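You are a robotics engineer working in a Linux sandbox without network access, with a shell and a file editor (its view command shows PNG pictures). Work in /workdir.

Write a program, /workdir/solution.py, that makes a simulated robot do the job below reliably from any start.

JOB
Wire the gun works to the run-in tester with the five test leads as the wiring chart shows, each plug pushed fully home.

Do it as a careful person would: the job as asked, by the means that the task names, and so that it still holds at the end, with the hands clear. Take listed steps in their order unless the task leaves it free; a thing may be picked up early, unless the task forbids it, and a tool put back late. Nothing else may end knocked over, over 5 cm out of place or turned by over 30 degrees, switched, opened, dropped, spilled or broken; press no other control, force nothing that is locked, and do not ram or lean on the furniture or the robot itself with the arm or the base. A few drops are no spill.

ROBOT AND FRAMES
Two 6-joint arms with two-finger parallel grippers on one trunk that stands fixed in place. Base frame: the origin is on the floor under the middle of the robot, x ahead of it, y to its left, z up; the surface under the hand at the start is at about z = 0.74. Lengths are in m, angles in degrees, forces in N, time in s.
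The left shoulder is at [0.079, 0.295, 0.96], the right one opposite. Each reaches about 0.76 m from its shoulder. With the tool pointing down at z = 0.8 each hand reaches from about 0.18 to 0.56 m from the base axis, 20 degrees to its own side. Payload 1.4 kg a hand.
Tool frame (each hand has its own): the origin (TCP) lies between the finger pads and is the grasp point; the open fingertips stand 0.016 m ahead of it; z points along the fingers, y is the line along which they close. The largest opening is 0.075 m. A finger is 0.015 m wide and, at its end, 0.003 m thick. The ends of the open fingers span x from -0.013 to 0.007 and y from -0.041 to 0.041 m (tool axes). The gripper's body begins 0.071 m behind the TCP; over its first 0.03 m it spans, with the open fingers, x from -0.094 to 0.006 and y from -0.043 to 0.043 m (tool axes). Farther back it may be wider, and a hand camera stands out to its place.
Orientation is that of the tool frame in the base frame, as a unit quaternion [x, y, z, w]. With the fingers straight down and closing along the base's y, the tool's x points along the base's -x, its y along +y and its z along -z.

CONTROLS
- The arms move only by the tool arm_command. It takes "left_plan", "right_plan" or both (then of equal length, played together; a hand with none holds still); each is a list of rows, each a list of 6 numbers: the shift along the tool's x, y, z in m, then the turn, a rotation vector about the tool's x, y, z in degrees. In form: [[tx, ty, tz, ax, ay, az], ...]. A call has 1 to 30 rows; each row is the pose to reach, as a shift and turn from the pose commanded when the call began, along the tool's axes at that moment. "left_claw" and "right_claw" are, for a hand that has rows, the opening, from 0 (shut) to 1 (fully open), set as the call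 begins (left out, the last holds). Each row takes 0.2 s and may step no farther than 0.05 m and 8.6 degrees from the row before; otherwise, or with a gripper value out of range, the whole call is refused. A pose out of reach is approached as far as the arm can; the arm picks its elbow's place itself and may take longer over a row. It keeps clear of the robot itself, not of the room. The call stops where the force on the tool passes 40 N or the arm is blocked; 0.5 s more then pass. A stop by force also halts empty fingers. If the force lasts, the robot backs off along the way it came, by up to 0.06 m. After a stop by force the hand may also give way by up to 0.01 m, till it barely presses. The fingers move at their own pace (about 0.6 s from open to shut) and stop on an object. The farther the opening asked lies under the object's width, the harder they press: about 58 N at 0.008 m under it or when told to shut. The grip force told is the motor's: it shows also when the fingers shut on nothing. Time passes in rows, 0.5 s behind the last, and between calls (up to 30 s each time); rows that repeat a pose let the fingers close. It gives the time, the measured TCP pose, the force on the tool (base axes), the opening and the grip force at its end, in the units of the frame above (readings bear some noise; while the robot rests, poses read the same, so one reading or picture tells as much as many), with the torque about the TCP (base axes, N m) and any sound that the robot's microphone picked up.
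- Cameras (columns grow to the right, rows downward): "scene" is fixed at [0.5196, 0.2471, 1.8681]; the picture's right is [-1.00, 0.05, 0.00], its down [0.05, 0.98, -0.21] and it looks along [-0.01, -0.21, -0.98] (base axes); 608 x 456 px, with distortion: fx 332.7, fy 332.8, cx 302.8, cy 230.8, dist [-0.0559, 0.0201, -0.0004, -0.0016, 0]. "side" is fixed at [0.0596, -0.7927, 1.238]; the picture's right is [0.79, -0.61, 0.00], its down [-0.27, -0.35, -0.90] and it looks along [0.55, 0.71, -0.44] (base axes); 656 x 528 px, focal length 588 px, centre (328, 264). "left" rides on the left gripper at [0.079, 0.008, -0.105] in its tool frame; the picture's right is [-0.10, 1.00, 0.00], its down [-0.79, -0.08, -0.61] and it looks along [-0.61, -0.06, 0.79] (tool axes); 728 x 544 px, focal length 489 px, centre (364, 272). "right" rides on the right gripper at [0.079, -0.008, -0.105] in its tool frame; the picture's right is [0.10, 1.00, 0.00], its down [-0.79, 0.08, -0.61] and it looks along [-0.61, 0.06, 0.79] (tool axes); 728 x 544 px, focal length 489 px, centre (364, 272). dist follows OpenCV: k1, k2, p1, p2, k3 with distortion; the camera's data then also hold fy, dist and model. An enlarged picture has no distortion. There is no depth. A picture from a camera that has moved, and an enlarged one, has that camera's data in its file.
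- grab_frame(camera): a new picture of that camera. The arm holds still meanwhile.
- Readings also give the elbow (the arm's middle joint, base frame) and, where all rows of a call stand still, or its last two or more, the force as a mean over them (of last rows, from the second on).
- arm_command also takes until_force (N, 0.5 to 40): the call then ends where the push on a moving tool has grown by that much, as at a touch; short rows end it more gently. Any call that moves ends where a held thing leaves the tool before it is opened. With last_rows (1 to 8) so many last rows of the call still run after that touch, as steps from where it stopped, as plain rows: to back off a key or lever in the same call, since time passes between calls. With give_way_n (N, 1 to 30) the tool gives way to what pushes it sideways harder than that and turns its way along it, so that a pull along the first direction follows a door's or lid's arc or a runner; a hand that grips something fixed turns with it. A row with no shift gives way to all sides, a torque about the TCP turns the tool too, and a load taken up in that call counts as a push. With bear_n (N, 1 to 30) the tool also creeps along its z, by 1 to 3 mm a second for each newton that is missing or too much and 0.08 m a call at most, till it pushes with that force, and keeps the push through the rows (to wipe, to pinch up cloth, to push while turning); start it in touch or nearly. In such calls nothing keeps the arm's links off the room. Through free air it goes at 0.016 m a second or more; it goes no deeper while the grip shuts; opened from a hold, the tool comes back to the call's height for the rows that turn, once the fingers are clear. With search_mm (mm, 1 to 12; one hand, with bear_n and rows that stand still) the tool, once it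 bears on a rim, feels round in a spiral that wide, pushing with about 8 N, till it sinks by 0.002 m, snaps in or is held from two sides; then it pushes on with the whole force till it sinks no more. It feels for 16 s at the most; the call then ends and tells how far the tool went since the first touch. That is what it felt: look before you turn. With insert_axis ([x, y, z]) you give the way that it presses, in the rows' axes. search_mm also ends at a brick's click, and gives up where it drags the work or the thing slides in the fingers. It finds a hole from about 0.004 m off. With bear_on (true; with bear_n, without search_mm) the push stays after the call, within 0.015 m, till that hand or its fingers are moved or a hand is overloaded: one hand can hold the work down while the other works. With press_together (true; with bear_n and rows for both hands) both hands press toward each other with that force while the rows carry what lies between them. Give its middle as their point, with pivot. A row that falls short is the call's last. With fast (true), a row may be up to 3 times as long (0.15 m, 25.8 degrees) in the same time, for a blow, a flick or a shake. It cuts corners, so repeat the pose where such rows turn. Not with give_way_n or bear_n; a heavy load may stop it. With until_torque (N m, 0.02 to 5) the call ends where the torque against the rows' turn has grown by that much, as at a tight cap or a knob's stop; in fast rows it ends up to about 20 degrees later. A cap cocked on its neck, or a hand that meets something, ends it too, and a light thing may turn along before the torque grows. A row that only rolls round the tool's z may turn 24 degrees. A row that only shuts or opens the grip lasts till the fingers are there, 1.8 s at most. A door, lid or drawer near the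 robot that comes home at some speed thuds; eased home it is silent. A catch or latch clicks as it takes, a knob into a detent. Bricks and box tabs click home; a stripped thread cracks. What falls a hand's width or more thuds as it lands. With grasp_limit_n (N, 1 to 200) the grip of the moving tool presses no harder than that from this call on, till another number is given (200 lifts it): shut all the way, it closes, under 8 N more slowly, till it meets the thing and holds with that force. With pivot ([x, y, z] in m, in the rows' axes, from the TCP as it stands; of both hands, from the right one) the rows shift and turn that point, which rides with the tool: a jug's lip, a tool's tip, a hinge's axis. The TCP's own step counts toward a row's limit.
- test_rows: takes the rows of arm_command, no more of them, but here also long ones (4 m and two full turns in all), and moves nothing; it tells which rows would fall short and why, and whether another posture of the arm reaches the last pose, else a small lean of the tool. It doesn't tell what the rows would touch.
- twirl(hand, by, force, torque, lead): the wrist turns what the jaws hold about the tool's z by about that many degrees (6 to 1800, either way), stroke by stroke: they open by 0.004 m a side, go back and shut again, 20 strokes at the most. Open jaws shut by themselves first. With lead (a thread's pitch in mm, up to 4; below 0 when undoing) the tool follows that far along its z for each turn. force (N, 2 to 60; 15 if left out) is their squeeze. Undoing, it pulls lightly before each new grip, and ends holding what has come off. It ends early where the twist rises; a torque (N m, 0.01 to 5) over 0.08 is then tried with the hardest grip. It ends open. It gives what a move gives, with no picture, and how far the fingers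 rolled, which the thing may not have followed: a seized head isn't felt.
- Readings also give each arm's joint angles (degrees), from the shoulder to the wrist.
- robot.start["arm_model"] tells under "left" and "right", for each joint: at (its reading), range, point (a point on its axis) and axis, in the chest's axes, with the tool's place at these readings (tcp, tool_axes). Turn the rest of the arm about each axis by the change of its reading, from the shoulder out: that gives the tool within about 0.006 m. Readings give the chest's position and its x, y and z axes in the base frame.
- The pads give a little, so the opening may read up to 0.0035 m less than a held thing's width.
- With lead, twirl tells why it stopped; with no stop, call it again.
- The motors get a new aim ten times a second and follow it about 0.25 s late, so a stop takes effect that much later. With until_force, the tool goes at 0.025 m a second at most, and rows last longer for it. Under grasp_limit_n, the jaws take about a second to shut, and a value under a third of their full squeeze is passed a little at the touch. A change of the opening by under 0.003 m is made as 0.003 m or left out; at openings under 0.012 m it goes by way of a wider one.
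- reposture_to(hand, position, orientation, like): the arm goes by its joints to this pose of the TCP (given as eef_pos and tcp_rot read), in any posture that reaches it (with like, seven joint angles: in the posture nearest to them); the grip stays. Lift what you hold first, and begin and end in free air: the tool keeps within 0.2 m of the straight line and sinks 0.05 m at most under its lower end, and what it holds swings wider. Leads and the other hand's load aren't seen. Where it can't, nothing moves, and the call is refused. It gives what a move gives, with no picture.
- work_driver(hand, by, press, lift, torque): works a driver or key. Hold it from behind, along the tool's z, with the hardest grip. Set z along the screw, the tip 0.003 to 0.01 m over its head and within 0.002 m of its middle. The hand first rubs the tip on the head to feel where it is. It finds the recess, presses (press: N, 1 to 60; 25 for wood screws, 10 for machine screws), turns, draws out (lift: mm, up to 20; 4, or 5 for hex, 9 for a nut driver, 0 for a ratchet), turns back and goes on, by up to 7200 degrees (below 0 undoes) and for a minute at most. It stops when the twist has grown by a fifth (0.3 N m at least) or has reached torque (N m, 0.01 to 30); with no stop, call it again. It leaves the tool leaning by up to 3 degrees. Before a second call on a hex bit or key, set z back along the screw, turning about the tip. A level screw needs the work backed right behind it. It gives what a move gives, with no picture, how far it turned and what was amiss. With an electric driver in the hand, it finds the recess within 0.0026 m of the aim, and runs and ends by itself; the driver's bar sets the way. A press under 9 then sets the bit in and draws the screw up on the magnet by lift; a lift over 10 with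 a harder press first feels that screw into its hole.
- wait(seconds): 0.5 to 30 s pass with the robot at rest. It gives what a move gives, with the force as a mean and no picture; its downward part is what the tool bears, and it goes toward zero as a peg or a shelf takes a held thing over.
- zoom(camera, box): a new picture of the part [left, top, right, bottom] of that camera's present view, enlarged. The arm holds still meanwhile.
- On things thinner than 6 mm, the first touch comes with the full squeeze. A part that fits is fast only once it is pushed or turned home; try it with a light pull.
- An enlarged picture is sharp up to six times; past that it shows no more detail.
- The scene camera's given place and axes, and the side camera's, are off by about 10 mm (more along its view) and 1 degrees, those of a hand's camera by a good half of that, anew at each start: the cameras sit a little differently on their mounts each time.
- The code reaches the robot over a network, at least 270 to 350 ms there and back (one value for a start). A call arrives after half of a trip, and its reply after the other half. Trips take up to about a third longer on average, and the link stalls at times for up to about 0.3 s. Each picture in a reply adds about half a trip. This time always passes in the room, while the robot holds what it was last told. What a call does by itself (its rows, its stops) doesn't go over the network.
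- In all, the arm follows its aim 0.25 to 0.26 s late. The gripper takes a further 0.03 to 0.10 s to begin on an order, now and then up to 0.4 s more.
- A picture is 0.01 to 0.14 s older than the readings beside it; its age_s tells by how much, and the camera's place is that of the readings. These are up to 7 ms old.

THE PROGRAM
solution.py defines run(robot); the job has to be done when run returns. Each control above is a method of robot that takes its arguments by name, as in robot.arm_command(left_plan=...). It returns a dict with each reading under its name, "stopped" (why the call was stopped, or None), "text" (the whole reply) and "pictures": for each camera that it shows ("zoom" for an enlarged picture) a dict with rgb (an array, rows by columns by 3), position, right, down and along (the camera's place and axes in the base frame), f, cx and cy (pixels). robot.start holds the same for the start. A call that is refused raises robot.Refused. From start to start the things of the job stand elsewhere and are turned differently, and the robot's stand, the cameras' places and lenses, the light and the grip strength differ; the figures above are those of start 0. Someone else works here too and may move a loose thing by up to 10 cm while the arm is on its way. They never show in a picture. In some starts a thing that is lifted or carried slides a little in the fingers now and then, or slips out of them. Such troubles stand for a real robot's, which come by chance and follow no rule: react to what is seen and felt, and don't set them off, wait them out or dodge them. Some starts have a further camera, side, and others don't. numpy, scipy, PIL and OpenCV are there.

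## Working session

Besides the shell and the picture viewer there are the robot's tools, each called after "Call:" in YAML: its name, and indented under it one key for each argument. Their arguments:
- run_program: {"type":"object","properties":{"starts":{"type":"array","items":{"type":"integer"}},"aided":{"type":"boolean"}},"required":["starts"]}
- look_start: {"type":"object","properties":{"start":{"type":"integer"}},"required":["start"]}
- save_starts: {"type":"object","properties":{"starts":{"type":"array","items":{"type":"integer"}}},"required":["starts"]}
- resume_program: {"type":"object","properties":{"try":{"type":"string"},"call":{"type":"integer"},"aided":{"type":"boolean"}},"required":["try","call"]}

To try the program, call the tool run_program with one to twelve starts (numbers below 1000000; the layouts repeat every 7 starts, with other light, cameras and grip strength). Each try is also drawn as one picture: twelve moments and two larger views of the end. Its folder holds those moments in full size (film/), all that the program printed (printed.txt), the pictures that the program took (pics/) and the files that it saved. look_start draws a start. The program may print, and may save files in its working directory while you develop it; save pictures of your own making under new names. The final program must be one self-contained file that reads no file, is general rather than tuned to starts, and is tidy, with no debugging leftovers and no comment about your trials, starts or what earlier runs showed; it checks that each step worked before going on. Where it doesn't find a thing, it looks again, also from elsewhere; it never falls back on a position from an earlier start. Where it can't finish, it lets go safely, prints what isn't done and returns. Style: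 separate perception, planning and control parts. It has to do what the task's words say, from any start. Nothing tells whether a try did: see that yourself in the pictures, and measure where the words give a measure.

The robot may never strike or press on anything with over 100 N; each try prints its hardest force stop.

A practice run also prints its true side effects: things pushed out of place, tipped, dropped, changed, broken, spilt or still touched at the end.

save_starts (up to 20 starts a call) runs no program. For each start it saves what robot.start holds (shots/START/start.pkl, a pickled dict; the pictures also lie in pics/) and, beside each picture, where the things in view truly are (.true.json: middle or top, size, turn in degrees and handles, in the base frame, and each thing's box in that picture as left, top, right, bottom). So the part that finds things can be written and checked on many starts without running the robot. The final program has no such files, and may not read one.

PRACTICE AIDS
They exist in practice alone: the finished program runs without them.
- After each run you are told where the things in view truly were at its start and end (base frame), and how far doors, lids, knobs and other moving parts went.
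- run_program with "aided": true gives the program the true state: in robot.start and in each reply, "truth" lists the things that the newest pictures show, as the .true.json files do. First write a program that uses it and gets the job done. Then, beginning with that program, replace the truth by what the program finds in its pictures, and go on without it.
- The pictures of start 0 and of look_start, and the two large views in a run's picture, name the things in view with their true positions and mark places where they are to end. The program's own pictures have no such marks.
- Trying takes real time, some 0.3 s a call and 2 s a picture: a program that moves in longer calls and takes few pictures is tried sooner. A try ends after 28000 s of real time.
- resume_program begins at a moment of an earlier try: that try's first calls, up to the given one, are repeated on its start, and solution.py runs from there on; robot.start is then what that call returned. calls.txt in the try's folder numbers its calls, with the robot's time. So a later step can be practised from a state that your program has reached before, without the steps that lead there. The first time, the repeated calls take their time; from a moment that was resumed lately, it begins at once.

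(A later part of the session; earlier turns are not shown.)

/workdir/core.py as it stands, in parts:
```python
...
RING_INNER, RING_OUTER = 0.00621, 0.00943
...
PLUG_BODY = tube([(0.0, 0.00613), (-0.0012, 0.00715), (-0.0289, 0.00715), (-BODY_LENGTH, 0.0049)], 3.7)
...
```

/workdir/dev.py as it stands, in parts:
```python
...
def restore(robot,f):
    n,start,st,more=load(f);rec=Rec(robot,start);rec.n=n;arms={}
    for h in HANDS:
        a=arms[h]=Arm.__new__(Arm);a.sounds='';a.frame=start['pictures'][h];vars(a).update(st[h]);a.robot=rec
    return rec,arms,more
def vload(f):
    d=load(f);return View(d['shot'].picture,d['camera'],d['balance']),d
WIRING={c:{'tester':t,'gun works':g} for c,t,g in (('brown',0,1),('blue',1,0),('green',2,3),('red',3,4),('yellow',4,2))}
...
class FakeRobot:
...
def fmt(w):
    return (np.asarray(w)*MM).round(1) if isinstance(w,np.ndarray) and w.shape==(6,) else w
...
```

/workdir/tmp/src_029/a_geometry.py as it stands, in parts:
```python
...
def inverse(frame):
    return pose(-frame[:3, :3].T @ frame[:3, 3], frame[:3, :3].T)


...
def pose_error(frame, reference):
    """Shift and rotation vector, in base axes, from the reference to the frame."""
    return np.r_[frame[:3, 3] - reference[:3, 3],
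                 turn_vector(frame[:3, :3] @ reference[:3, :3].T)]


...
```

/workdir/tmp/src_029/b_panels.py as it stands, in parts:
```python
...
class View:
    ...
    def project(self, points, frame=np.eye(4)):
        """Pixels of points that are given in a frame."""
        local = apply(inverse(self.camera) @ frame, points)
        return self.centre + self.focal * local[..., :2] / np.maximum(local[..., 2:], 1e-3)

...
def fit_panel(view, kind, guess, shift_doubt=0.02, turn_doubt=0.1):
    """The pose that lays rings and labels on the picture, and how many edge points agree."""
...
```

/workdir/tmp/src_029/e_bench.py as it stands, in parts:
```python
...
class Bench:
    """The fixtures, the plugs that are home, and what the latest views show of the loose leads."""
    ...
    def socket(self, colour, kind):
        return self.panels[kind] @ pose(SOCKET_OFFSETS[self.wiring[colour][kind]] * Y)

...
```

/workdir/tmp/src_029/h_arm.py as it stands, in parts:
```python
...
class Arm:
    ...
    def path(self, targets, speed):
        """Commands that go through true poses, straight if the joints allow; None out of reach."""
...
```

```bash
cd /workdir; cat src/b_panels.py; cat st.sh cl.sh seg.sh maps.py sheet.py tmp/exp.py tmp/pl2.py
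```

```text
# =============================================================================
# Perception: pictures
# =============================================================================


class View:
    """A colour-balanced picture with the pose of its camera."""

    def __init__(self, picture, camera, balance):
        self.rgb = picture["rgb"].astype(np.float32) * np.float32(balance)
        self.focal = picture["f"]
        self.centre = np.array([picture["cx"], picture["cy"]])
        self.camera = camera
        self.hidden = np.zeros(self.rgb.shape[:2], np.uint8)

    @cached_property
    def hsv(self):
        return cv2.cvtColor(cv2.GaussianBlur(self.rgb, (0, 0), 0.8) / 255, cv2.COLOR_RGB2HSV)

    @cached_property
    def tones(self):
        """The picture smoothed, on a scale that gives dark and bright edges a like weight."""
        return cv2.GaussianBlur(np.sqrt(self.rgb), (0, 0), max(0.7, self.focal / 1300))

    def hide(self, points, frame):
        """Marks the part of the picture that a convex body covers."""
        ahead = apply(inverse(self.camera) @ frame, points)[:, 2] > 0.015
        if ahead.sum() > 2:
            paint_hull(self.hidden, self.project(points[ahead], frame))

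    def scale(self, point):
        """Pixels per metre at a point."""
        return self.focal / np.linalg.norm(point - self.camera[:3, 3])

    def project(self, points, frame=np.eye(4)):
        """Pixels of points that are given in a frame."""
        local = apply(inverse(self.camera) @ frame, points)
        return self.centre + self.focal * local[..., :2] / np.maximum(local[..., 2:], 1e-3)

    def ray(self, pixels):
        flat = (np.asarray(pixels, float) - self.centre) / self.focal
        return np.concatenate([flat, np.ones_like(flat[..., :1])], -1) @ self.camera[:3, :3].T

    def on_level(self, pixels, height):
        """Where the pixels' rays come down to a height; far away where they do not."""
        rays = self.ray(pixels)
        return self.camera[:3, 3] + rays * (height - self.camera[2, 3]) / np.minimum(rays[..., 2:], -1e-3)


def sample(image, pixels):
    """Interpolated values at a grid of pixels, NaN outside the picture."""
    where = np.clip(pixels - 0.5, -10, 10000).astype(np.float32)
    return cv2.remap(image, where[..., 0], where[..., 1], cv2.INTER_LINEAR,
                     borderMode=cv2.BORDER_CONSTANT, borderValue=(np.nan,) * 3)


def paint_hull(image, pixels):
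    corners = np.rint((np.clip(pixels, -30000, 30000) - 0.5) * 16).astype(np.int32)
    cv2.fillConvexPoly(image, cv2.convexHull(corners), 1, shift=4)


def colour_balance(rgb):
    """Channel gains that make the bench top grey."""
    pixels = rgb[::4, ::4].reshape(-1, 3).astype(float)
    pixels = pixels[(pixels.min(1) > 60) & (pixels.max(1) < 235)]
    pixels = pixels[np.ptp(pixels, axis=1) < 0.25 * pixels.max(1)]
    return 1.0 / np.median(pixels / pixels.mean(1, keepdims=True), axis=0)


def strongest_rise(profiles, steps):
    """Where each profile rises most steeply, favouring its middle; NaN where it does not."""
    slope = ndimage.gaussian_filter1d(np.nan_to_num(np.gradient(profiles, axis=1)), 1.0, axis=1,
                                      mode="nearest")
    before, here, after = slope[:, :-2], slope[:, 1:-1], slope[:, 2:]
    peaks = np.where((here > before) & (here >= after), here, 0.0)
    best = np.argmax(peaks * np.exp(-0.5 * (steps[1:-1] / steps[-1]) ** 2), axis=1)
    before, here, after, peak = (a[np.arange(len(best)), best] for a in (before, here, after, peaks))
    fraction = 0.5 * (before - after) / np.minimum(before - 2 * here + after, -1e-9)
    return np.where(peak > 0, steps[best + 1] + fraction * (steps[1] - steps[0]), np.nan)


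def find_fingertips(view):
    """Pixels of the two open fingers' far corners, the picture's left one first."""
    grey = cv2.GaussianBlur(view.rgb.max(2), (0, 0), 0.8)
    bench = np.median(grey[: len(grey) // 3])
    dark = cv2.morphologyEx((grey < 0.62 * bench).astype(np.uint8), cv2.MORPH_OPEN, np.ones((3, 3)))
    tips = []
    for columns in (slice(0, int(view.centre[0])), slice(int(view.centre[0]), None)):
        _, parts, stats, _ = cv2.connectedComponentsWithStats(dark[:, columns])
        if len(stats) < 2:
            return None
        rows, cols = np.nonzero(parts == 1 + np.argmax(stats[1:, cv2.CC_STAT_AREA]))
        top = rows < rows.min() + 4
        tips.append([cols[top].mean() + columns.start + 0.5, rows.min() + 0.5])
    return np.array(tips)


# =============================================================================
# Perception: the two socket panels
# A panel's frame: origin at its middle socket, x into it, y to the left, z up.
# =============================================================================

NOMINAL_BENCH_Z = 0.74
SOCKET_PITCH = 0.044
SOCKET_HEIGHT = 0.036
RING_INNER, RING_OUTER = 0.00621, 0.00943
LABEL_HALF_WIDTH, LABEL_HALF_HEIGHT, LABEL_RISE = 0.02009, 0.00563, 0.0199
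PANEL_TOP = 0.03418
TOP_LABEL_HALF_WIDTH, TOP_LABEL_FRONT, TOP_LABEL_BACK = 0.02057, 0.00504, 0.02024
SOCKET_OFFSETS = SOCKET_PITCH * np.arange(2, -3, -1)
PAINT_BLUENESS = {"tester": 0.42, "gun works": -0.85}


def panel_edges():
    """Points on the printed edges: place, way to the paint, face normal, and ring or label."""
    edges = []
    for y in SOCKET_OFFSETS:
        for angle in np.arange(16) * np.pi / 8:
            way = np.cos(angle) * Y + np.sin(angle) * Z
            edges += [(y * Y + RING_OUTER * way, way, -X, True),
                      (y * Y + RING_INNER * way, -way, -X, True)]
        top_middle = (TOP_LABEL_FRONT + TOP_LABEL_BACK) / 2 * X + PANEL_TOP * Z
        labels = [(LABEL_RISE * Z, LABEL_HALF_WIDTH, LABEL_HALF_HEIGHT, Z, -X),
                  (top_middle, TOP_LABEL_HALF_WIDTH, (TOP_LABEL_BACK - TOP_LABEL_FRONT) / 2, X, Z)]
        for middle, half_width, half_height, up, normal in labels:
            middle = middle + y * Y
            for side in (-1, 1):
                edges += [(middle + t * half_width * Y + side * half_height * up, side * up, normal, False)
                          for t in np.linspace(-0.87, 0.87, 9)]
                edges += [(middle + side * half_width * Y + t * half_height * up, side * Y, normal, False)
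                          for t in (-0.6, 0.0, 0.6)]
    return [np.array(column) for column in zip(*edges)]


PANEL_EDGES = panel_edges()


def paint_map(view, kind):
    """About 1 where the picture has that panel's paint, 0 where it is grey."""
    rgb = cv2.GaussianBlur(view.rgb, (0, 0), 0.7)
    blueness = (rgb[..., 2] - rgb[..., 0]) / (rgb.mean(2) + 15)
    return np.clip(blueness / PAINT_BLUENESS[kind], -0.2, 1.3)


def search_panel(view, kind, guess, span, sockets_needed):
    """A rough pose from the row of rings, looked for within a span to either side of a guess."""
    y, z = np.meshgrid(np.arange(span + 0.12, -span - 0.12, -0.001), np.arange(0.07, -0.07, -0.001))
    grid = np.stack([0 * y, y, z], -1)
    paint = np.nan_to_num(sample(paint_map(view, kind), view.project(grid, guess)))
    radius = np.hypot(*np.mgrid[-12:13, -12:13]) * 0.001
    printed = ((radius > RING_INNER) & (radius < RING_OUTER)) | (radius < 0.0028)
    painted = ~printed & (radius < 0.0125)
    kernel = (painted / painted.sum() - printed / printed.sum()).astype(np.float32)
    response = cv2.filter2D(paint, -1, kernel)
    response *= cv2.filter2D(np.float32(paint > 0.4), -1, np.float32(painted / painted.sum())) > 0.8
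    near = np.clip(ndimage.maximum_filter(response, 5), 0, 0.35)
    best = (0.0, None)
    for pitch in SOCKET_PITCH * 1000 * np.arange(0.76, 1.3, 0.03):
        for slope in np.arange(-0.18, 0.19, 0.03):
            steps = np.rint(np.outer(np.arange(-2, 3), [pitch * slope, pitch])).astype(int)
            total = sum(np.roll(near, -step, (0, 1)) for step in steps) * (np.abs(y) <= span)
            if total.max() > best[0]:
                best = (total.max(), np.unravel_index(total.argmax(), total.shape) + steps)
    model, seen = [], []
    for offset, (row, column) in zip(SOCKET_OFFSETS, best[1] if best[0] else []):
        window = np.s_[max(row - 4, 0):row + 5, max(column - 4, 0):column + 5]
        if response[window].size and response[window].max() > 0.15:
            model.append(offset * Y)
            seen.append(grid[window].reshape(-1, 3)[response[window].argmax()])
    if len(model) < sockets_needed:
        return None
    pixels = view.project(seen, guess)

    def residuals(change):
        return np.r_[(view.project(model, guess @ small_pose(change)) - pixels).ravel(), change[3:] / 0.04]

    return guess @ small_pose(least_squares(residuals, np.zeros(6), x_scale=0.01).x)


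def fit_panel(view, kind, guess, shift_doubt=0.02, turn_doubt=0.1):
    """The pose that lays rings and labels on the picture, and how many edge points agree."""
    points, ways, normals, on_ring = PANEL_EDGES
    paint = paint_map(view, kind)
    smooth = cv2.GaussianBlur(view.rgb, (0, 0), 0.7)
    brightest, grey = smooth.max(2), smooth.mean(2)
    facing = (unit(apply(inverse(guess), view.camera[:3, 3]) - points) * normals).sum(1) > 0.25
    pixel = 0.5 * view.focal / 490
    doubt = np.repeat([shift_doubt, turn_doubt], 3)
    change = np.zeros(6)
    for reach in (0.003, 0.002, 0.0012, 0.001):
        panel = guess @ small_pose(change)
        steps = np.linspace(-reach, reach, 25)
        lines = view.project(points[:, None] + steps[:, None] * ways[:, None], panel)
        if reach > 0.0015:
            profiles = sample(paint, lines)
        else:
            profiles = np.where(on_ring[:, None], sample(brightest, lines), -sample(grey, lines))
        found = points + np.nan_to_num(rise := strongest_rise(profiles, steps))[:, None] * ways
        sides = view.project(found[:, None] + np.array([[-0.001], [0.0013]]) * ways[:, None], panel)
        (inside, outside), (light_inside, light_outside) = sample(paint, sides).T, sample(grey, sides).T
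        good = facing & np.isfinite(rise) & (outside > 0.35) & (outside - inside > 0.15)
        good &= on_ring | (light_inside > 1.15 * light_outside)
        if good.sum() < 15:
            return guess, 0
        pixels = view.project(found[good], panel)
        along = view.project((found + 0.001 * np.cross(normals, ways))[good], panel) - pixels
        across = unit(along[:, ::-1] * [-1, 1])

        def misses(values):
            seen = view.project(points[good], guess @ small_pose(values))
            return ((seen - pixels) * across).sum(1) / pixel

        change = robust_fit(misses, change, doubt, 3.0 if reach > 0.0015 else 1.0)
    return guess @ small_pose(change), int((np.abs(misses(change)) < 1.5).sum())


def sight_panel(view, kind, guess, span=0.05):
    """The panel's pose where it shows clearly near a guess, else None."""
    rough = search_panel(view, kind, guess, span, 4)
    panel, agreeing = (None, 0) if rough is None else fit_panel(view, kind, rough)
    return panel if agreeing > 230 else None


def locate_panel(view, kind):
    """The panel's pose without a guess, from the foot of a large patch of its paint."""
    paint = cv2.morphologyEx(np.uint8(paint_map(view, kind) > 0.55), cv2.MORPH_OPEN, np.ones((7, 7)))
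    _, parts, stats, _ = cv2.connectedComponentsWithStats(paint)
    for part in 1 + np.argsort(-stats[1:, cv2.CC_STAT_AREA])[:3]:
        ground = view.on_level(np.argwhere(parts == part)[:, ::-1], NOMINAL_BENCH_Z)
        foot = ground[ground[:, 0] < np.percentile(ground[:, 0], 2) + 0.025]
        guess = pose([foot[:, 0].min(), np.median(foot[:, 1]), NOMINAL_BENCH_Z + SOCKET_HEIGHT])
        panel = sight_panel(view, kind, guess, 0.1) if np.linalg.norm(guess[:2, 3]) < 0.9 else None
        if panel is not None:
            return panel
    return None


def robust_fit(misses, values, doubt, tolerance, rounds=4):
    """Gauss-Newton steps that discount outliers and keep each value within its doubt of zero."""
    for _ in range(rounds):
        now = misses(values)
        slopes = np.array([misses(values + 1e-3 * d * e) - now
                           for d, e in zip(doubt, np.eye(len(values)))]).T / 1e-3
        weights = 1.0 / (1.0 + (now / tolerance) ** 2)
        normal = slopes.T @ (weights[:, None] * slopes) + np.eye(len(values))
        values = values - doubt * np.linalg.solve(normal, slopes.T @ (weights * now) + values / doubt)
    return values

#!/bin/bash
# steps only
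for r in "$@"; do echo "== $r"; awk '/^STATE/{c=$5} /^STEP/{sub(/STEP/,c);gsub(/ +/," ");gsub(/\[ /,"[");gsub(/ \]/,"]");sub(/ \[[-0-9, ]*\] t/," t");sub(/ t [0-9.]*$/,"");printf "\n%s",$0} /> entered/{n++;printf " e%s",($3=="["?$4:$3)} /> pressed/{printf " P%d%s",$3,($4=="heard:"?"!":"")} /> gap/{printf " g%s%s",($6=="["?$7:$6),($4<=0.3?"?":"")} /^PRINT/{sub(/PRINT (Trying again, as the)?/,"");printf " <%s>",$0} /^[a-zA-Z.]*(Error|Setback|Unfinished|Refused|Interrupt)/{printf "\n%s",$0} /^END/{printf "\n%s",$0}' runs/$r/log.txt | sed -E 's/ e\[/ e/g;s/ g\[/ g/g;s/(0\.[0-9]{2})[0-9]+/\1/g;s/plug_in/IN/;s/ left/ L/g;s/ right/ R/g;s/True /r/;s/False /f/;s/gun works/gun/g;s/hand was stopped on its way/stopped/g;s/is no longer where it was/gone/g;s/cannot be made out/unseen/g;s/Left for later, as/LATER/g;s/0\.([0-9]{2})/.\1/g'; echo; done
#!/bin/bash
# cl.sh run from to : log lines by call number
awk -v a=$2 -v b=$3 '{if(match($1,/^c[0-9]+$/))c=substr($1,2)+0} c>=a&&c<=b' runs/$1/log.txt | grep -v ' picture ' | sed -E 's/ +/ /g;s/\[ /[/g;s/ \]/]/g;s/ g=[0-9.]+//;s/ t=[0-9.]+//;s/\(right hand\)|\(left hand\)//;s/; the commanded pose is now the measured one//;s/0\.([0-9]{3})[0-9]/.\1/g;s/(left|right) hand out of reach, approached as far as the arm can/REACH/' | cut -c1-${W:-200}
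#!/bin/bash
# seg.sh run call [pattern]: the log of one step
awk -v s="STATE s$2 " 'index($0,s){f=1;next} /^STATE/{f=0} f' runs/$1/log.txt | sed -E 's/ +/ /g;s/\[ /[/g;s/ \]/]/g;s/ g=[0-9.]+//;s/ t=[0-9.]+//;s/, .insert_axis[^}]*//;s/\(right hand\)|\(left hand\)//;s/; the commanded pose is now the measured one//;s/0\.([0-9]{3})[0-9]/.\1/g' | grep -E "${3:-.}" | cut -c1-${W:-180}
import sys,glob,cv2,numpy as np
# maps.py run cols calls...   (crop of the work area)
run=sys.argv[1];cols=int(sys.argv[2]);ims=[]
for c in sys.argv[3:]:
    r,c=(c.split(':') if ':' in c else (run,c))
    f=glob.glob(f'/workdir/runs/{r}/map{int(c):04d}*.png')[0];im=cv2.imread(f)[40:,30:-30];im=cv2.resize(im,None,fx=.55,fy=.55,interpolation=cv2.INTER_AREA)
    cv2.putText(im,f.split('/')[-1][3:-4],(200,14),0,.5,(0,255,255),1);ims.append(im)
while len(ims)%cols:ims.append(ims[0]*0)
cv2.imwrite('/workdir/tmp/a.png',np.vstack([np.hstack(ims[i:i+cols]) for i in range(0,len(ims),cols)]))
import sys,cv2,numpy as np
# usage: sheet.py cols width files...
cols=int(sys.argv[1]);w=int(sys.argv[2]);h=int(w*544/728)
ims=[]
for f in sys.argv[3:]:
    im=cv2.imread(f);s=min(w/im.shape[1],h/im.shape[0]);im=cv2.resize(im,None,fx=s,fy=s,interpolation=cv2.INTER_AREA)
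    c=np.zeros((h,w,3),np.uint8);c[:im.shape[0],:im.shape[1]]=im[:h,:w]
    cv2.putText(c,f.split('/')[-1][:-4],(3,14),0,.5,(0,255,255),1);ims.append(c)
while len(ims)%cols:ims.append(ims[0]*0)
cv2.imwrite('/workdir/tmp/a.png',np.vstack([np.hstack(ims[i:i+cols]) for i in range(0,len(ims),cols)]))
from dev import *
def setup(robot,run='020_start1',call=498):
    rec,arms,m=restore(robot,f'/workdir/runs/{run}/s{call}.state');b=Bench(m['panels'],WIRING);b.seated=m['seated'];b.top=m['top']
    rec.limit=5000;job=Job(arms,b);job.active=arms.get(m.get('active'));return rec,arms,b,job
def counter():
    f='/workdir/tmp/counter';n=int(open(f).read());open(f,'w').write(str(n+1));return n
def rep(s,home,tag):
    r=s.arm.robot.last;log('pressed',tag,s.arm.sounds,fmt(s.tip_error(home)),'F',s.arm.force,'T',r[s.arm.hand+'_torque']);return 'snap' in s.arm.sounds
def finish(s,axis):
    arm=s.arm;s.hold=None;arm.relax();arm.ease_off();arm.set_fingers(GRASP_OPENING);arm.ease_off();arm.move(shifted(arm.pose,0.05*Z-0.025*axis));arm.commanded=arm.read
def A(s,home,pushing=0.0):
    arm,axis=s.arm,home[:3,0];rep(s,home,0)
    for force in (7,11,15,19,23,27):
        ok=arm.push(apply(s.hold,PIN_LENGTH*X),(force-pushing)*axis,pace=1.5,rest=3);pushing=force
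        if rep(s,home,force) or not ok: break
    finish(s,axis)
def B(s,home,pushing=0.0):
    arm,axis=s.arm,home[:3,0];rep(s,home,0)
    for force in (13,17,21):
        ok=arm.push(apply(s.hold,PIN_LENGTH*X),(force+7-pushing)*axis,pace=1.5,rest=3,bear_n=float(force),insert_axis=(arm.commanded[:3,:3].T@axis).tolist());pushing=force+7
        if rep(s,home,force) or not ok: break
    finish(s,axis)
def C(s,home,pushing=0.0):
    arm,axis=s.arm,home[:3,0];rep(s,home,0);tip=apply(s.hold,PIN_LENGTH*X)
    arm.push(tip,15*axis,pace=1.5,rest=3);rep(s,home,15)
    for name,way in (('roll',[8,0,0]),('roll',[-16,0,0]),('roll',[8,0,0]),('pitch',[0,3,0]),('pitch',[0,-6,0]),('pitch',[0,3,0]),('yaw',[0,0,3]),('yaw',[0,0,-6]),('yaw',[0,0,3])):
        J=arm.kinematics.jacobian(arm.joints,apply(s.hold,0.008*X));step=np.linalg.solve(J,np.r_[0,0,0,np.array(way,float)])
        ok=arm.shift_aim(step,2.0,2)
        if rep(s,home,(name,way)) or not ok: break
    finish(s,axis)
def D(s,home,pushing=0.0):
    arm,axis=s.arm,home[:3,0];rep(s,home,0)
    for force in (7,18,22,26,30):
        ok=arm.push(apply(s.hold,PIN_LENGTH*X),(force-pushing)*axis,pace=5,rest=2);pushing=force if ok else 0
        if rep(s,home,force): break
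        if force>7: arm.relax();pushing=0;rep(s,home,'relaxed')
    finish(s,axis)
def aims(arm,steps,**o):
    tool=lambda j:arm.kinematics.chain(j)[0]
    aim=arm.kinematics.solve(tool(arm.joints)@inverse(arm.read)@arm.commanded,arm.joints);base=arm.commanded@inverse(tool(aim))
    return arm.play([base@tool(aim+st) for st in steps],**o)
def E(s,home,pushing=0.0):
    arm,axis=s.arm,home[:3,0];rep(s,home,0);tip=apply(s.hold,PIN_LENGTH*X)
    for force in (15,19,23,27):
        J=arm.kinematics.jacobian(arm.joints,tip);bend=np.degrees(J[:3].T@axis*force/JOINT_STIFFNESS);tw=np.linalg.solve(J,np.r_[0,0,0,axis])
        steps=[bend*k/7 for k in range(1,8)]+[bend+tw*a for a in (4,8,4,0,-4,-8,-4,0)]+[bend*k/7 for k in range(6,-1,-1)]
        ok=aims(arm,steps[:20]);aims(arm,[steps[-1]-steps[19]]*2) if ok else 0
        if rep(s,home,force): break
    finish(s,axis)
import sys;sys.path.insert(0,'/workdir')
from dev import *
def state_bench(run,call,n=10):
    L=open(f'runs/{run}/log.txt').read().split('\n');i=[k for k,l in enumerate(L) if f'STATE s{call} ' in l][0]
    pics=[int(l.split()[-1]) for l in L[:i] if 'picture' in l][-n:]
    rec,arms,m=restore(FakeRobot(),f'runs/{run}/s{call}.state');b=Bench(m['panels'],WIRING);b.seated=m['seated']
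    for k in pics:
        v,d=vload(f'runs/{run}/p{k:03d}.pkl')
        for part in gripper_parts(d['shot'].gap)[:-1]: v.hide(part,d['tool'])
        v.hidden=cv2.dilate(v.hidden,np.ones((3,3)));b.absorb(v)
    b.outline_top();return list(arms.values()),b
if __name__=='__main__':
    arms,b=state_bench('019_start0',940);c='green'
    plugs=[p for _,p in b.loose_plugs(c)];t=time.time()
    st=b.free_stretches(c,plugs[0]);print([(apply(s,PLUG_MIDDLE)[:2].round(2),round(l,2)) for s,l in st])
    plan=plan_pull(b,c,plugs[0],st,arms);print(time.time()-t,plan[0].hand,plan[2].tilt,plan[2].reverse)
    draw_bench(b,'tmp/a.png',True,[[plan[1][:3,3]]+[P[:3,3] for P in plan[3]]])
```

```bash
cd /workdir; ./st.sh 029_start0 | cut -c1-200 | head -90
```

```text
== 029_start0

82 drag blue L [.36 .26] -166 r12 -> [.39 .06]
97 IN blue L [.39 .08] -97 tester P8 e4.9 P15 P18 P21 P25 g-7.7? g-10.? g-9.8?
147 drag blue L [.30 .32] -164 r3 -> [.39 0.1]
175 drag blue L [.39 .10] -102 r3 -> [.39 -.04]
190 IN blue L [.41 .05] -83 tester < blue plug has moved out of reach.>
204 IN blue L [.41 .05] -82 tester P8 e11.7 P15! g0.3
264 pull blue L [.37 .26] 108 r3 -> [0.3 .34] < L stopped.> <Beginning anew, as the L hand is held back.>
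299 pull blue L [.38 .24] 113 r3 -> [.32 .34] < L stopped.> <Beginning anew, as the L hand is held back.> P-15!
368 pull blue L [.41 .20] 118 r33 -> [.32 .26] < blue lead gone.>
394 pull blue L [.41 .22] 101 r22 -> [.32 .28]
428 IN blue L [.39 .52] 60 tester < blue plug gone.>
443 IN blue L [.39 .52] 60 tester < blue plug gone.>
457 drag blue L [.29 .20] -119 r3 -> [.39 0.1]
472 IN blue L [.38 .10] -101 tester < blue plug unseen.> <Beginning anew, as the L hand is held back.>
516 drag brown R [.36 -.29] 180 r12 -> [.41 -.04]
530 IN brown R [.41 -.07] 85 gun P8! g1.
567 drag brown R [.33 -.34] 157 r3 -> [.37 -.04]
581 IN brown R [.37 -.04] 89 tester P8 e10.2 P15! g0.7
636 IN blue L [.36 .10] -95 tester P8 e11.3 P15! g1.1
680 IN blue L [.37 .46] 69 gun < blue plug gone.>
694 IN blue L [.37 .46] 70 gun < blue plug gone.>
708 drag blue L [.37 .46] 69 f3 -> [.49 .36] < L hand is held back.>
728 IN blue L [.36 .45] 72 gun < blue plug gone.>
742 IN blue L [.36 .45] 72 gun < blue plug gone.>
756 drag blue L [.36 .45] 72 f3 -> [.51 .36]
772 IN blue L [.48 .36] 0 gun < blue plug gone.>
786 IN blue L [.48 .36] 4 gun < blue plug gone.>
800 drag blue L [.48 .36] 4 f12 -> [.35 .02] < L hand is held back.> <LATER the blue lead would not go into the gun.>
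830 drag red R [.37 -.38] 172 r3 -> [.39 -.16]
854 drag red R [.37 -.16] 122 f3 -> [.27 -.06]
868 IN red R [.26 -.05] 101 gun P8! g-0.5
901 IN red R [.33 -.49] -117 tester P8 e12. P15! g0.2
948 drag yellow L [.45 .41] -177 r3 -> [.33 .06] < L hand is held back.>
972 IN yellow L [.41 .56] 108 tester P8 e8. P15 P18! g-0.8
1014 IN yellow L [.30 .04] -83 gun < L hand is held back.>
1049 IN yellow R [.39 .10] -16 gun < yellow plug has moved out of reach.>
1064 IN yellow R [.39 .10] -21 gun P8 e10.5 P15! g0.8
1116 pull green L [.56 .29] -148 r12 -> [.26 .56] < L stopped.>
1149 pull green L [.60 .32] -167 r22 -> [.48 .56] < L stopped.>
1180 pull green L [.62 .32] -166 r33 -> [.26 .56]
1202 IN green L [.28 .32] -60 tester P8 e10.7 P15! g0.6
1242 IN green L [.35 .25] 12 gun P8 e11.4 P15! g0.6 g0.3 g0.3 g0.4 g-0.4 g-0.7 g0. g0. g0.1 g-0.5
1307 IN blue R [.27 .17] 109 gun < blue plug has moved out of reach.>
1333 IN blue R [.28 .17] 102 gun < blue plug has moved out of reach.>
1359 drag blue L [.28 .17] 102 r3 -> [.41 0.3]
1373 IN blue L [.40 .30] 47 gun < blue plug has moved out of reach.>
1387 IN blue L [.39 .30] 54 gun < blue plug gone.>
1401 drag blue L [.39 .30] 54 f3 -> [.55 .36]
KeyboardInterrupt
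```

```bash
cd /workdir; python3 sheet.py 4 300 runs/029_start0/p0{42,43,44,47,48}.jpg runs/029_start0/p{154,243,277}.jpg; ./st.sh 029_start5 029_start1 | cut -c1-220
```

```text
== 029_start5

84 drag blue L [.40 0.3] 155 r22 -> [.27 .56]
120 IN blue L [.26 .55] 124 tester P8 e11.8 P15! g1.2
157 drag blue L [.35 .22] -133 r3 -> [.39 0.]
181 drag blue L [.39 .00] -81 f12 -> [.35 -.12]
203 IN blue L [.35 -.11] -76 gun P8 e11.3 P15! g0.9
262 drag brown R [.39 -.34] 170 r3 -> [.39 -.12]
288 drag brown L [.38 -.12] 118 r33 -> [.35 -.02]
314 drag brown L [.34 -.04] 127 r3 -> [.33 0.1]
340 drag brown L [.32 .07] 118 r3 -> [.29 .16]
355 IN brown R [.32 .09] 122 gun P8 e11.6 P15! g1.1
396 drag brown R [.34 -.28] -176 r3 -> [.37 0.1]
420 drag brown L [.37 .10] 103 r3 -> [.29 .08]
435 IN brown R [.28 .07] 76 tester < R hand is held back.>
461 IN brown R [.28 .07] 75 tester P8 e11.5 P15 P18 P21! g-1.8 g-2.1 P15 P18 P21 P25 g-2.9 P15 P18 P21 P25 g-1.9
547 drag green L [.45 .39] 169 r3 -> [.29 .06] < L hand is held back.>
572 IN green L [.30 .06] -113 tester P8 e11.4 P15! g1.2
610 drag green L [.27 .22] 159 r3 -> [.29 -.06]
625 IN green L [.31 -.05] -93 gun P8 e10.7 P15! g0.9
674 drag yellow L [.33 .50] -168 r3 -> [.53 .34]
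690 IN yellow L [.53 .34] -88 tester < L hand is held back.>
711 IN yellow L [.53 .34] -91 tester P8 e10.6 P15! g0.9
748 IN yellow L [.32 .51] 81 gun P8 e10.7 P15! g1.
797 pull red L [.35 -.02] 77 r3 -> [.26 .16]
832 drag red R [.26 -.04] -107 r3 -> [.31 -.44]
867 IN red R [.32 -.37] -67 gun P8 e13.2 P15! g0.8
915 IN red R [.33 .18] 84 tester P8 e11.8 P15! g0.4 g0.2 g0.1 g0.1 g0.2 g0.3 g-2.7 P15 P18 P21 P25 g-2.3 P15 P18 P21 P25 g-2. g0.2 g0.1 g0.1 g-0.1 g0.3 g-0. g0.2 g0.2 g0.2 g-2.1 P15 P18 P21 P25 g-2.1 P15 P18 P21 P25 g-2.
END []
== 029_start1

80 drag blue L [.41 .23] -177 r33 -> [.27 .54] < L stopped.>
115 drag blue L [.28 .36] 145 r3 -> [.41 0.1] < L hand is held back.> <Beginning anew, as the L hand is held back.>
155 drag brown R [.42 -.31] -169 r22 -> [.41 -.04]
169 IN brown R [.41 -.04] 89 gun P8 e11.6 P15! g-0.5
217 drag brown R [.25 -.43] -148 r3 -> [.33 -.08]
233 IN brown R [.33 -.07] 102 tester P8 e10.8 P15! g0.5
280 pull blue L [.42 .29] 75 f3 -> [0.3 .46]
312 pull blue L [.35 .33] 116 r3 -> [0.3 .42] < blue lead gone.>
338 pull blue L [.27 .43] 133 r3 -> [.28 .54]
361 drag blue L [.36 .31] -115 r3 -> [.39 .02]
387 drag blue L [.29 .12] -141 r3 -> [.39 -.04] < L stopped.>
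410 drag blue L [.38 .06] -140 f3 -> [.29 -.12]
424 IN blue L [.42 -.04] -80 gun < blue plug has moved out of reach.>
438 IN blue L [.42 -.04] -79 gun < blue plug has moved out of reach.>
452 IN blue L [.29 -.13] -95 gun < blue plug has moved out of reach.>
466 IN blue L [.29 -.13] -96 gun < blue plug has moved out of reach.>
480 drag blue R [.29 -.13] -96 r3 -> [.41 -.16]
496 IN blue R [.40 -.16] -61 gun P8! g-0.5
535 drag blue R [.44 -.03] -45 r-8 -> [.41 .12]
559 IN blue L [.41 .12] 12 tester < L hand is held back.>
580 IN blue L [.41 .11] 14 tester P8! g-0.5
633 drag red R [.38 -.46] 144 r3 -> [.41 -.22]
648 IN red R [.41 -.22] 85 gun P8 e12.2 P15! g0.8
684 IN red R [.46 -.28] 21 tester P8 e10.2 P15! g0.6
735 drag yellow L [.36 .46] -163 r3 -> [.31 .14]
749 IN yellow L [.31 .12] -96 tester P8 e12.1 P15! g0.5
785 IN yellow L [.22 .48] 99 gun P8 e5.4 P15! g1.2
833 drag green L [.41 .34] -156 r3 -> [.39 .56] < green plug gone.>
859 drag green L [.40 .34] -158 r3 -> [.39 .56] < L hand is held back.>
890 drag green L [.41 .34] -125 r3 -> [.27 .56] < green plug is not properly between the fingers.>
923 pull green L [.43 .37] -154 r12 -> [.52 .46] < green lead gone.>
949 pull green L [.45 .38] -154 r12 -> [.54 .46]
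972 drag green L [.43 .35] -175 r3 -> [.31 .14]
986 IN green L [.30 .12] -106 tester P8! g0.5
1023 IN green L [.47 .55] 78 gun < L hand is held back.>
1059 IN green L [.47 .54] 69 gun P8 e10. P15! g-1.1 g0. g-0.9 g0. g0. g-0.1 g0. g-0.2 g-1.4 P15 P18 P21 P25 g0.1 g-0.7 g0. g-0.
END []
```

View /workdir/tmp/a.png

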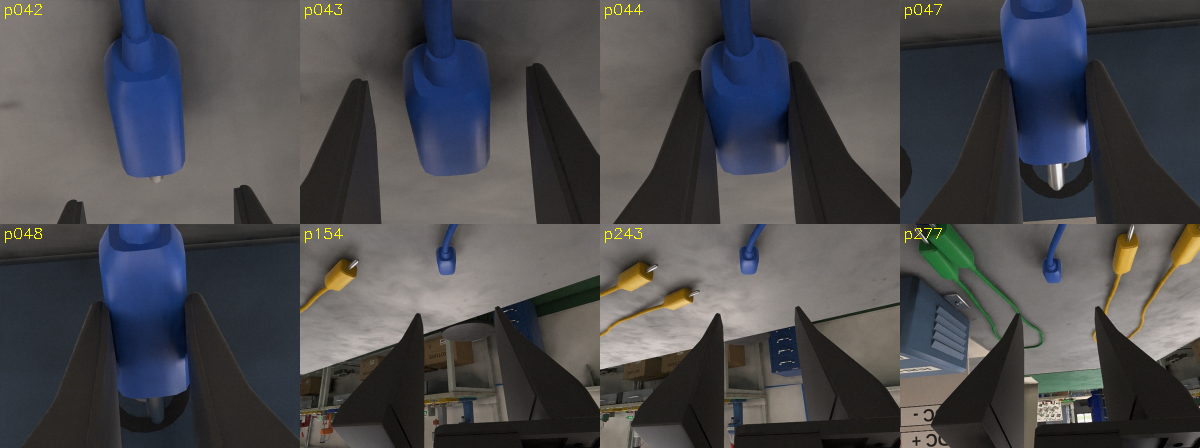

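```bash
cd /workdir; W=210 ./cl.sh 029_start5 435 449; echo; W=210 ./cl.sh 029_start5 690 700; echo;  W=210 ./cl.sh 029_start1 559 568; grep -h -o '|| .*' runs/029_start*/log.txt | sed -E 's/[0-9.]+/N/g' | sort | uniq -c | sort -rn | cut -c1-260 | head -20
```

```text
STATE s435 at call 435
STEP plug_in brown right [.283 .074] 76 tester t 782.4
 c436 l n=11 [.271 .462 .950] [-0.2 0.2 0.4] e=[1.9 2.1 1.3 0.2 -0.5 -0.] F=[-1.3 0. -1.2] gap=.074 
 c437 r n=19 [.279 .048 0.813] [75.3 33.2 -0.1] e=[2. 0.1 1.7 0.2 -0.2 -0.8] F=[-0.3 0.2 0.8] gap=0.05 
 c439 r n=3 [.281 .053 .782] [75.4 33.3 -0.2] e=[1.8 1.5 1.4 0.2 -0.3 -0.1] F=[0.3 -1.2 1.3] gap=0.028 
 > zoom 0.88 [-1.6 0.5 1.7 1.4 -1. -0.1]
 c441 r n=3 [.277 .051 .766] [75.4 33. 0.] e=[1. 1.6 2.5 0.3 -0.3 -0.2] F=[0. -0.6 1.] gap=0.028 
 c442 r n=3 [.278 .052 .760] [75.6 33.3 -0.2] e=[2. 2.8 5. 0.5 -0.6 -0.1] F=[-2.1 -1.7 4.5] gap=0.028 
 c443 r n=3 [.278 .052 .760] [75.5 33.4 -0.1] e=[2.9 3.8 7.1 0.8 -0.7 -0.2] F=[-1.5 -1.2 3.1] gap=0.028 
 c444 r n=3 [.278 .052 .760] [75.6 33.4 -0.1] e=[3.6 5. 8.9 1.1 -0.9 -0.1] F=[-0.7 -1.3 4.8] gap=0.028 
 > zoom 0.89 [0.1 -0.7 -0.3 -0.6 -0.1 -0.2]
 c446 r n=3 [.278 .052 .760] [75.5 33.4 -0.] e=[3.9 6.5 11.3 1.5 -1.1 0.2] F=[-0.9 -1.7 6.8] gap=0.028 
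 c447 r n=3 [.279 .052 .759] [75.2 33.2 0.1] e=[4.5 8. 13. 1.6 -1. 0.1] F=[-2.2 -2.6 7.5] gap=0.028 
 c448 r n=3 [.279 .053 .759] [75.3 33.4 -0.1] e=[5.2 9.7 14.5 1.9 -1.2 0.2] F=[-2.3 -1.9 8.5] gap=0.028 
 c449 r n=3 [.279 .053 .760] [75.3 33.6 -0.] e=[-0.2 1. 1.1 0.2 -0. -0.] F=[-0.7 -0.9 3.1] gap=0.028 
PRINT Trying again, as the right hand is held back.

STATE s690 at call 690
STEP plug_in yellow left [.531 .341] -88 tester t 1295.2
 c691 l n=21 [.535 .371 0.825] [-87.7 32.7 1.9] e=[6.5 3.4 15. 0.1 -2.2 0.5] F=[0.7 0. 0.7] gap=.049 
 c693 l n=3 [.537 .374 .794] [-87.7 32.6 2.1] e=[9.9 3.4 14.6 0.2 -2.5 0.5] F=[3. 0.6 0.2] gap=.027 
 > zoom 0.94 [1.6 -0.3 -2. -1.5 0.2 -0.]
 c695 l n=4 [.529 .372 .760] [-87.9 33.1 -0.4] e=[9.5 4.5 12.9 0.1 -2. 0.6] F=[2.5 1.1 -0.4] gap=.027 
 c696 l n=3 [0.529 .371 0.754] [-88.2 33. -0.1] e=[9.5 6.1 12.7 0.1 -1.9 0.5] F=[-1.3 -0.4 1.2] gap=.027 
 > zoom 0.93 [3.6 0.3 -0. 0.8 -0.6 -0.1]
 c698 l n=3 [.529 .371 .753] [-87.7 32.9 0.2] e=[10.3 10.4 12.8 0.1 -2.1 1.] F=[2.3 2.8 1.] gap=.027 
 c699 l n=3 [.537 .374 .760] [-87.4 32.7 1.8] e=[7.7 3.5 7.4 0.2 -1.7 0.4] F=[-1. -0.4 0.6] gap=.027 
PRINT Trying again, as the left hand is held back.
 c700 l n=2 [.537 .374 .760] [-87.4 32.7 1.8] e=[0.1 0.1 0. 0. 0. 0.] F=[-1.5 -1.1 -0.4] gap=.027 

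STATE s559 at call 559
STEP plug_in blue left [.415 .121] 12 tester t 1024.9
 c560 r n=11 [.272 -.458 .951] [-0.1 -0.5 -0.4] e=[2.4 1.3 1.9 -0.4 0.5 -0.3] F=[1.3 0.4 0.7] gap=0.075 
 c561 l n=14 [.391 .109 .811] [11.7 33.5 -2.6] e=[1.8 -7.9 3.4 -2.5 -0.9 -0.1] F=[0.1 0.5 1.3] gap=.049 
 c563 l n=3 [.393 .106 .782] [12.2 33.4 -2.6] e=[3.2 -9.6 4.2 -2.6 -0.9 -0.5] F=[-0.9 0.5 1.6] gap=.027 
 > zoom 0.77 [7.4 0.2 -3.8 0.1 -4.7 -0.4]
 c565 l n=3 [.395 .112 .756] [12. 32.5 0.1] e=[2.6 -12.4 3.7 -2.5 -0.5 -0.4] F=[-0.5 -0.3 2.8] gap=.027 
 c566 l n=3 [.398 .115 .753] [12.1 33.3 -0.1] e=[4.2 -14.3 7.2 -2.5 -0.9 -0.4] F=[-1.6 -1.3 6.7] gap=.027 
 c567 l n=3 [.398 .115 .753] [12.1 33.7 -0.2] e=[5.3 -15.9 9.9 -2.6 -1.5 -0.4] F=[-2.1 -0.9 7.1] gap=.027 
 c568 l n=3 [.400 .108 .754] [12. 33.8 -2.] e=[1.4 -8.1 1.7 -1.8 -0.5 -0.3] F=[0.2 0.1 0.8] gap=.027 
PRINT Trying again, as the left hand is held back.
     70 || heard: snap
     12 || stopped in row N (left hand): the arm was blocked; the commanded pose is now the measured one
      8 || stopped in row N (left hand): the force on the tool changed by as much as was asked; the commanded pose now lies on the row's line, as far along as the tool got
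      3 || None || left hand out of reach, approached as far as the arm can: row N (row N: the arm would meet the robot's body; short by N m and N degrees)
      2 || right hand out of reach, approached as far as the arm can: row N (row N: the arm would meet the robot's body; short by N m and N degrees)
      2 || None || right hand out of reach, approached as far as the arm can: row N (row N: the arm would meet the robot's body; short by N m and N degrees)
      1 || stopped in row N (right hand): the arm was blocked; the commanded pose is now the measured one
      1 || stopped in row N (left hand): the force on the tool passed its limit at N N (the readings are from after the stop); the commanded pose is now the measured one || heard: pop
```

```bash
cd /workdir; awk '/picture/{p=$NF} /> gap/{print p,$0}' runs/029_start5/log.txt | sed -E 's/ +/ /g' | awk '{print}' | sed -n '4,8p;20,24p'
```

```text
175 > gap 0 0.93 0.82 [-1.8 -0.1 -0.1 14.6 0.6 0.8]
177 > gap 0 0.91 0.87 [ -2.1 -0.3 -0.2 -75.3 -1. 1.6]
180 > gap 0 0.84 0.86 [-2.9 -0.2 -0. -1.4 1.4 0.9]
183 > gap 0 0.84 0.85 [-1.9 -0.1 -0. -2.7 1.7 0. ]
211 > gap 0 0.93 0.83 [ 1.2 -0. -0.5 -1.5 -0.1 0.5]
359 > gap 0 0.84 0.84 [-2.3 0.2 -0. -0.9 2. 1. ]
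362 > gap 0 0.83 0.83 [-2. -0.2 0.1 -0.6 1.3 1.4]
364 > gap 0 0.93 0.85 [ 0.2 0.1 -0.1 1.3 -0.4 -0.3]
366 > gap 0 0.92 0.89 [ 0.1 -0. -0.1 -3.2 0.3 0.8]
368 > gap 0 0.92 0.9 [ 0.1 0.1 -0. -3.3 -0.4 -0. ]
```

```bash
cd /workdir; cat > tmp/gp.py <<'E'
import sys;sys.path.insert(0,'/workdir')
from dev import *
import glob
def show(run,k,colour,kind):
    st=sorted(glob.glob(f'runs/{run}/s[0-9]*.state'))[0];rec,arms,m=restore(FakeRobot(),st);b=Bench(m['panels'],WIRING)
    v,d=vload(f'runs/{run}/p{k-1:03d}.pkl');z,dz=vload(f'runs/{run}/p{k:03d}.pkl')
    known=b.panels[kind];panel,n=fit_panel(v,kind,known,0.004,0.02);S=panel@inverse(known)@b.socket(colour,kind)
    im=np.uint8(np.clip(z.rgb*1.6,0,255))[:,:,::-1].copy()
    for P,c in ((S,(0,255,0)),):
        h=cv2.convexHull(np.int32(z.project(PLUG_BODY,P)));cv2.polylines(im,[h],True,c,1)
    a=np.linspace(0,6.3,40)
    for r in (RING_INNER,RING_OUTER): cv2.polylines(im,[np.int32(z.project(np.c_[0*a,r*np.cos(a),r*np.sin(a)],S))],True,(255,255,0),1)
    print(k,n,fmt(pose_error(panel,known)))
    return im
ims=[show('029_start5',k,'brown','tester') for k in (177,180,359)]+[show('029_start5',364,'blue','tester') ]
cv2.imwrite('tmp/a.png',cv2.resize(np.vstack([np.hstack(ims[:2]),np.hstack(ims[2:])]),None,fx=.7,fy=.7,interpolation=cv2.INTER_AREA))
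E
python3 tmp/gp.py; grep -n -i "brown" runs/029_start5/*.txt | grep -v log.txt | head; ls runs/029_start5 | grep -v -E '^(p|s|map)[0-9]'
```

```text
177 316 [-0.2  0.3 -1.1  0.2  0.2 -0.1]
180 330 [-0.2  0.6 -0.5  0.2  0.1 -0.1]
359 260 [-0.9 -1.3 -0.4  0.2 -0.  -0.3]
364 263 [-0.3 -0.  -0.8  0.1  0.2 -0.2]
calls.txt
film
film.png
log.txt
pics
printed.txt
solution.py
survey.state
```

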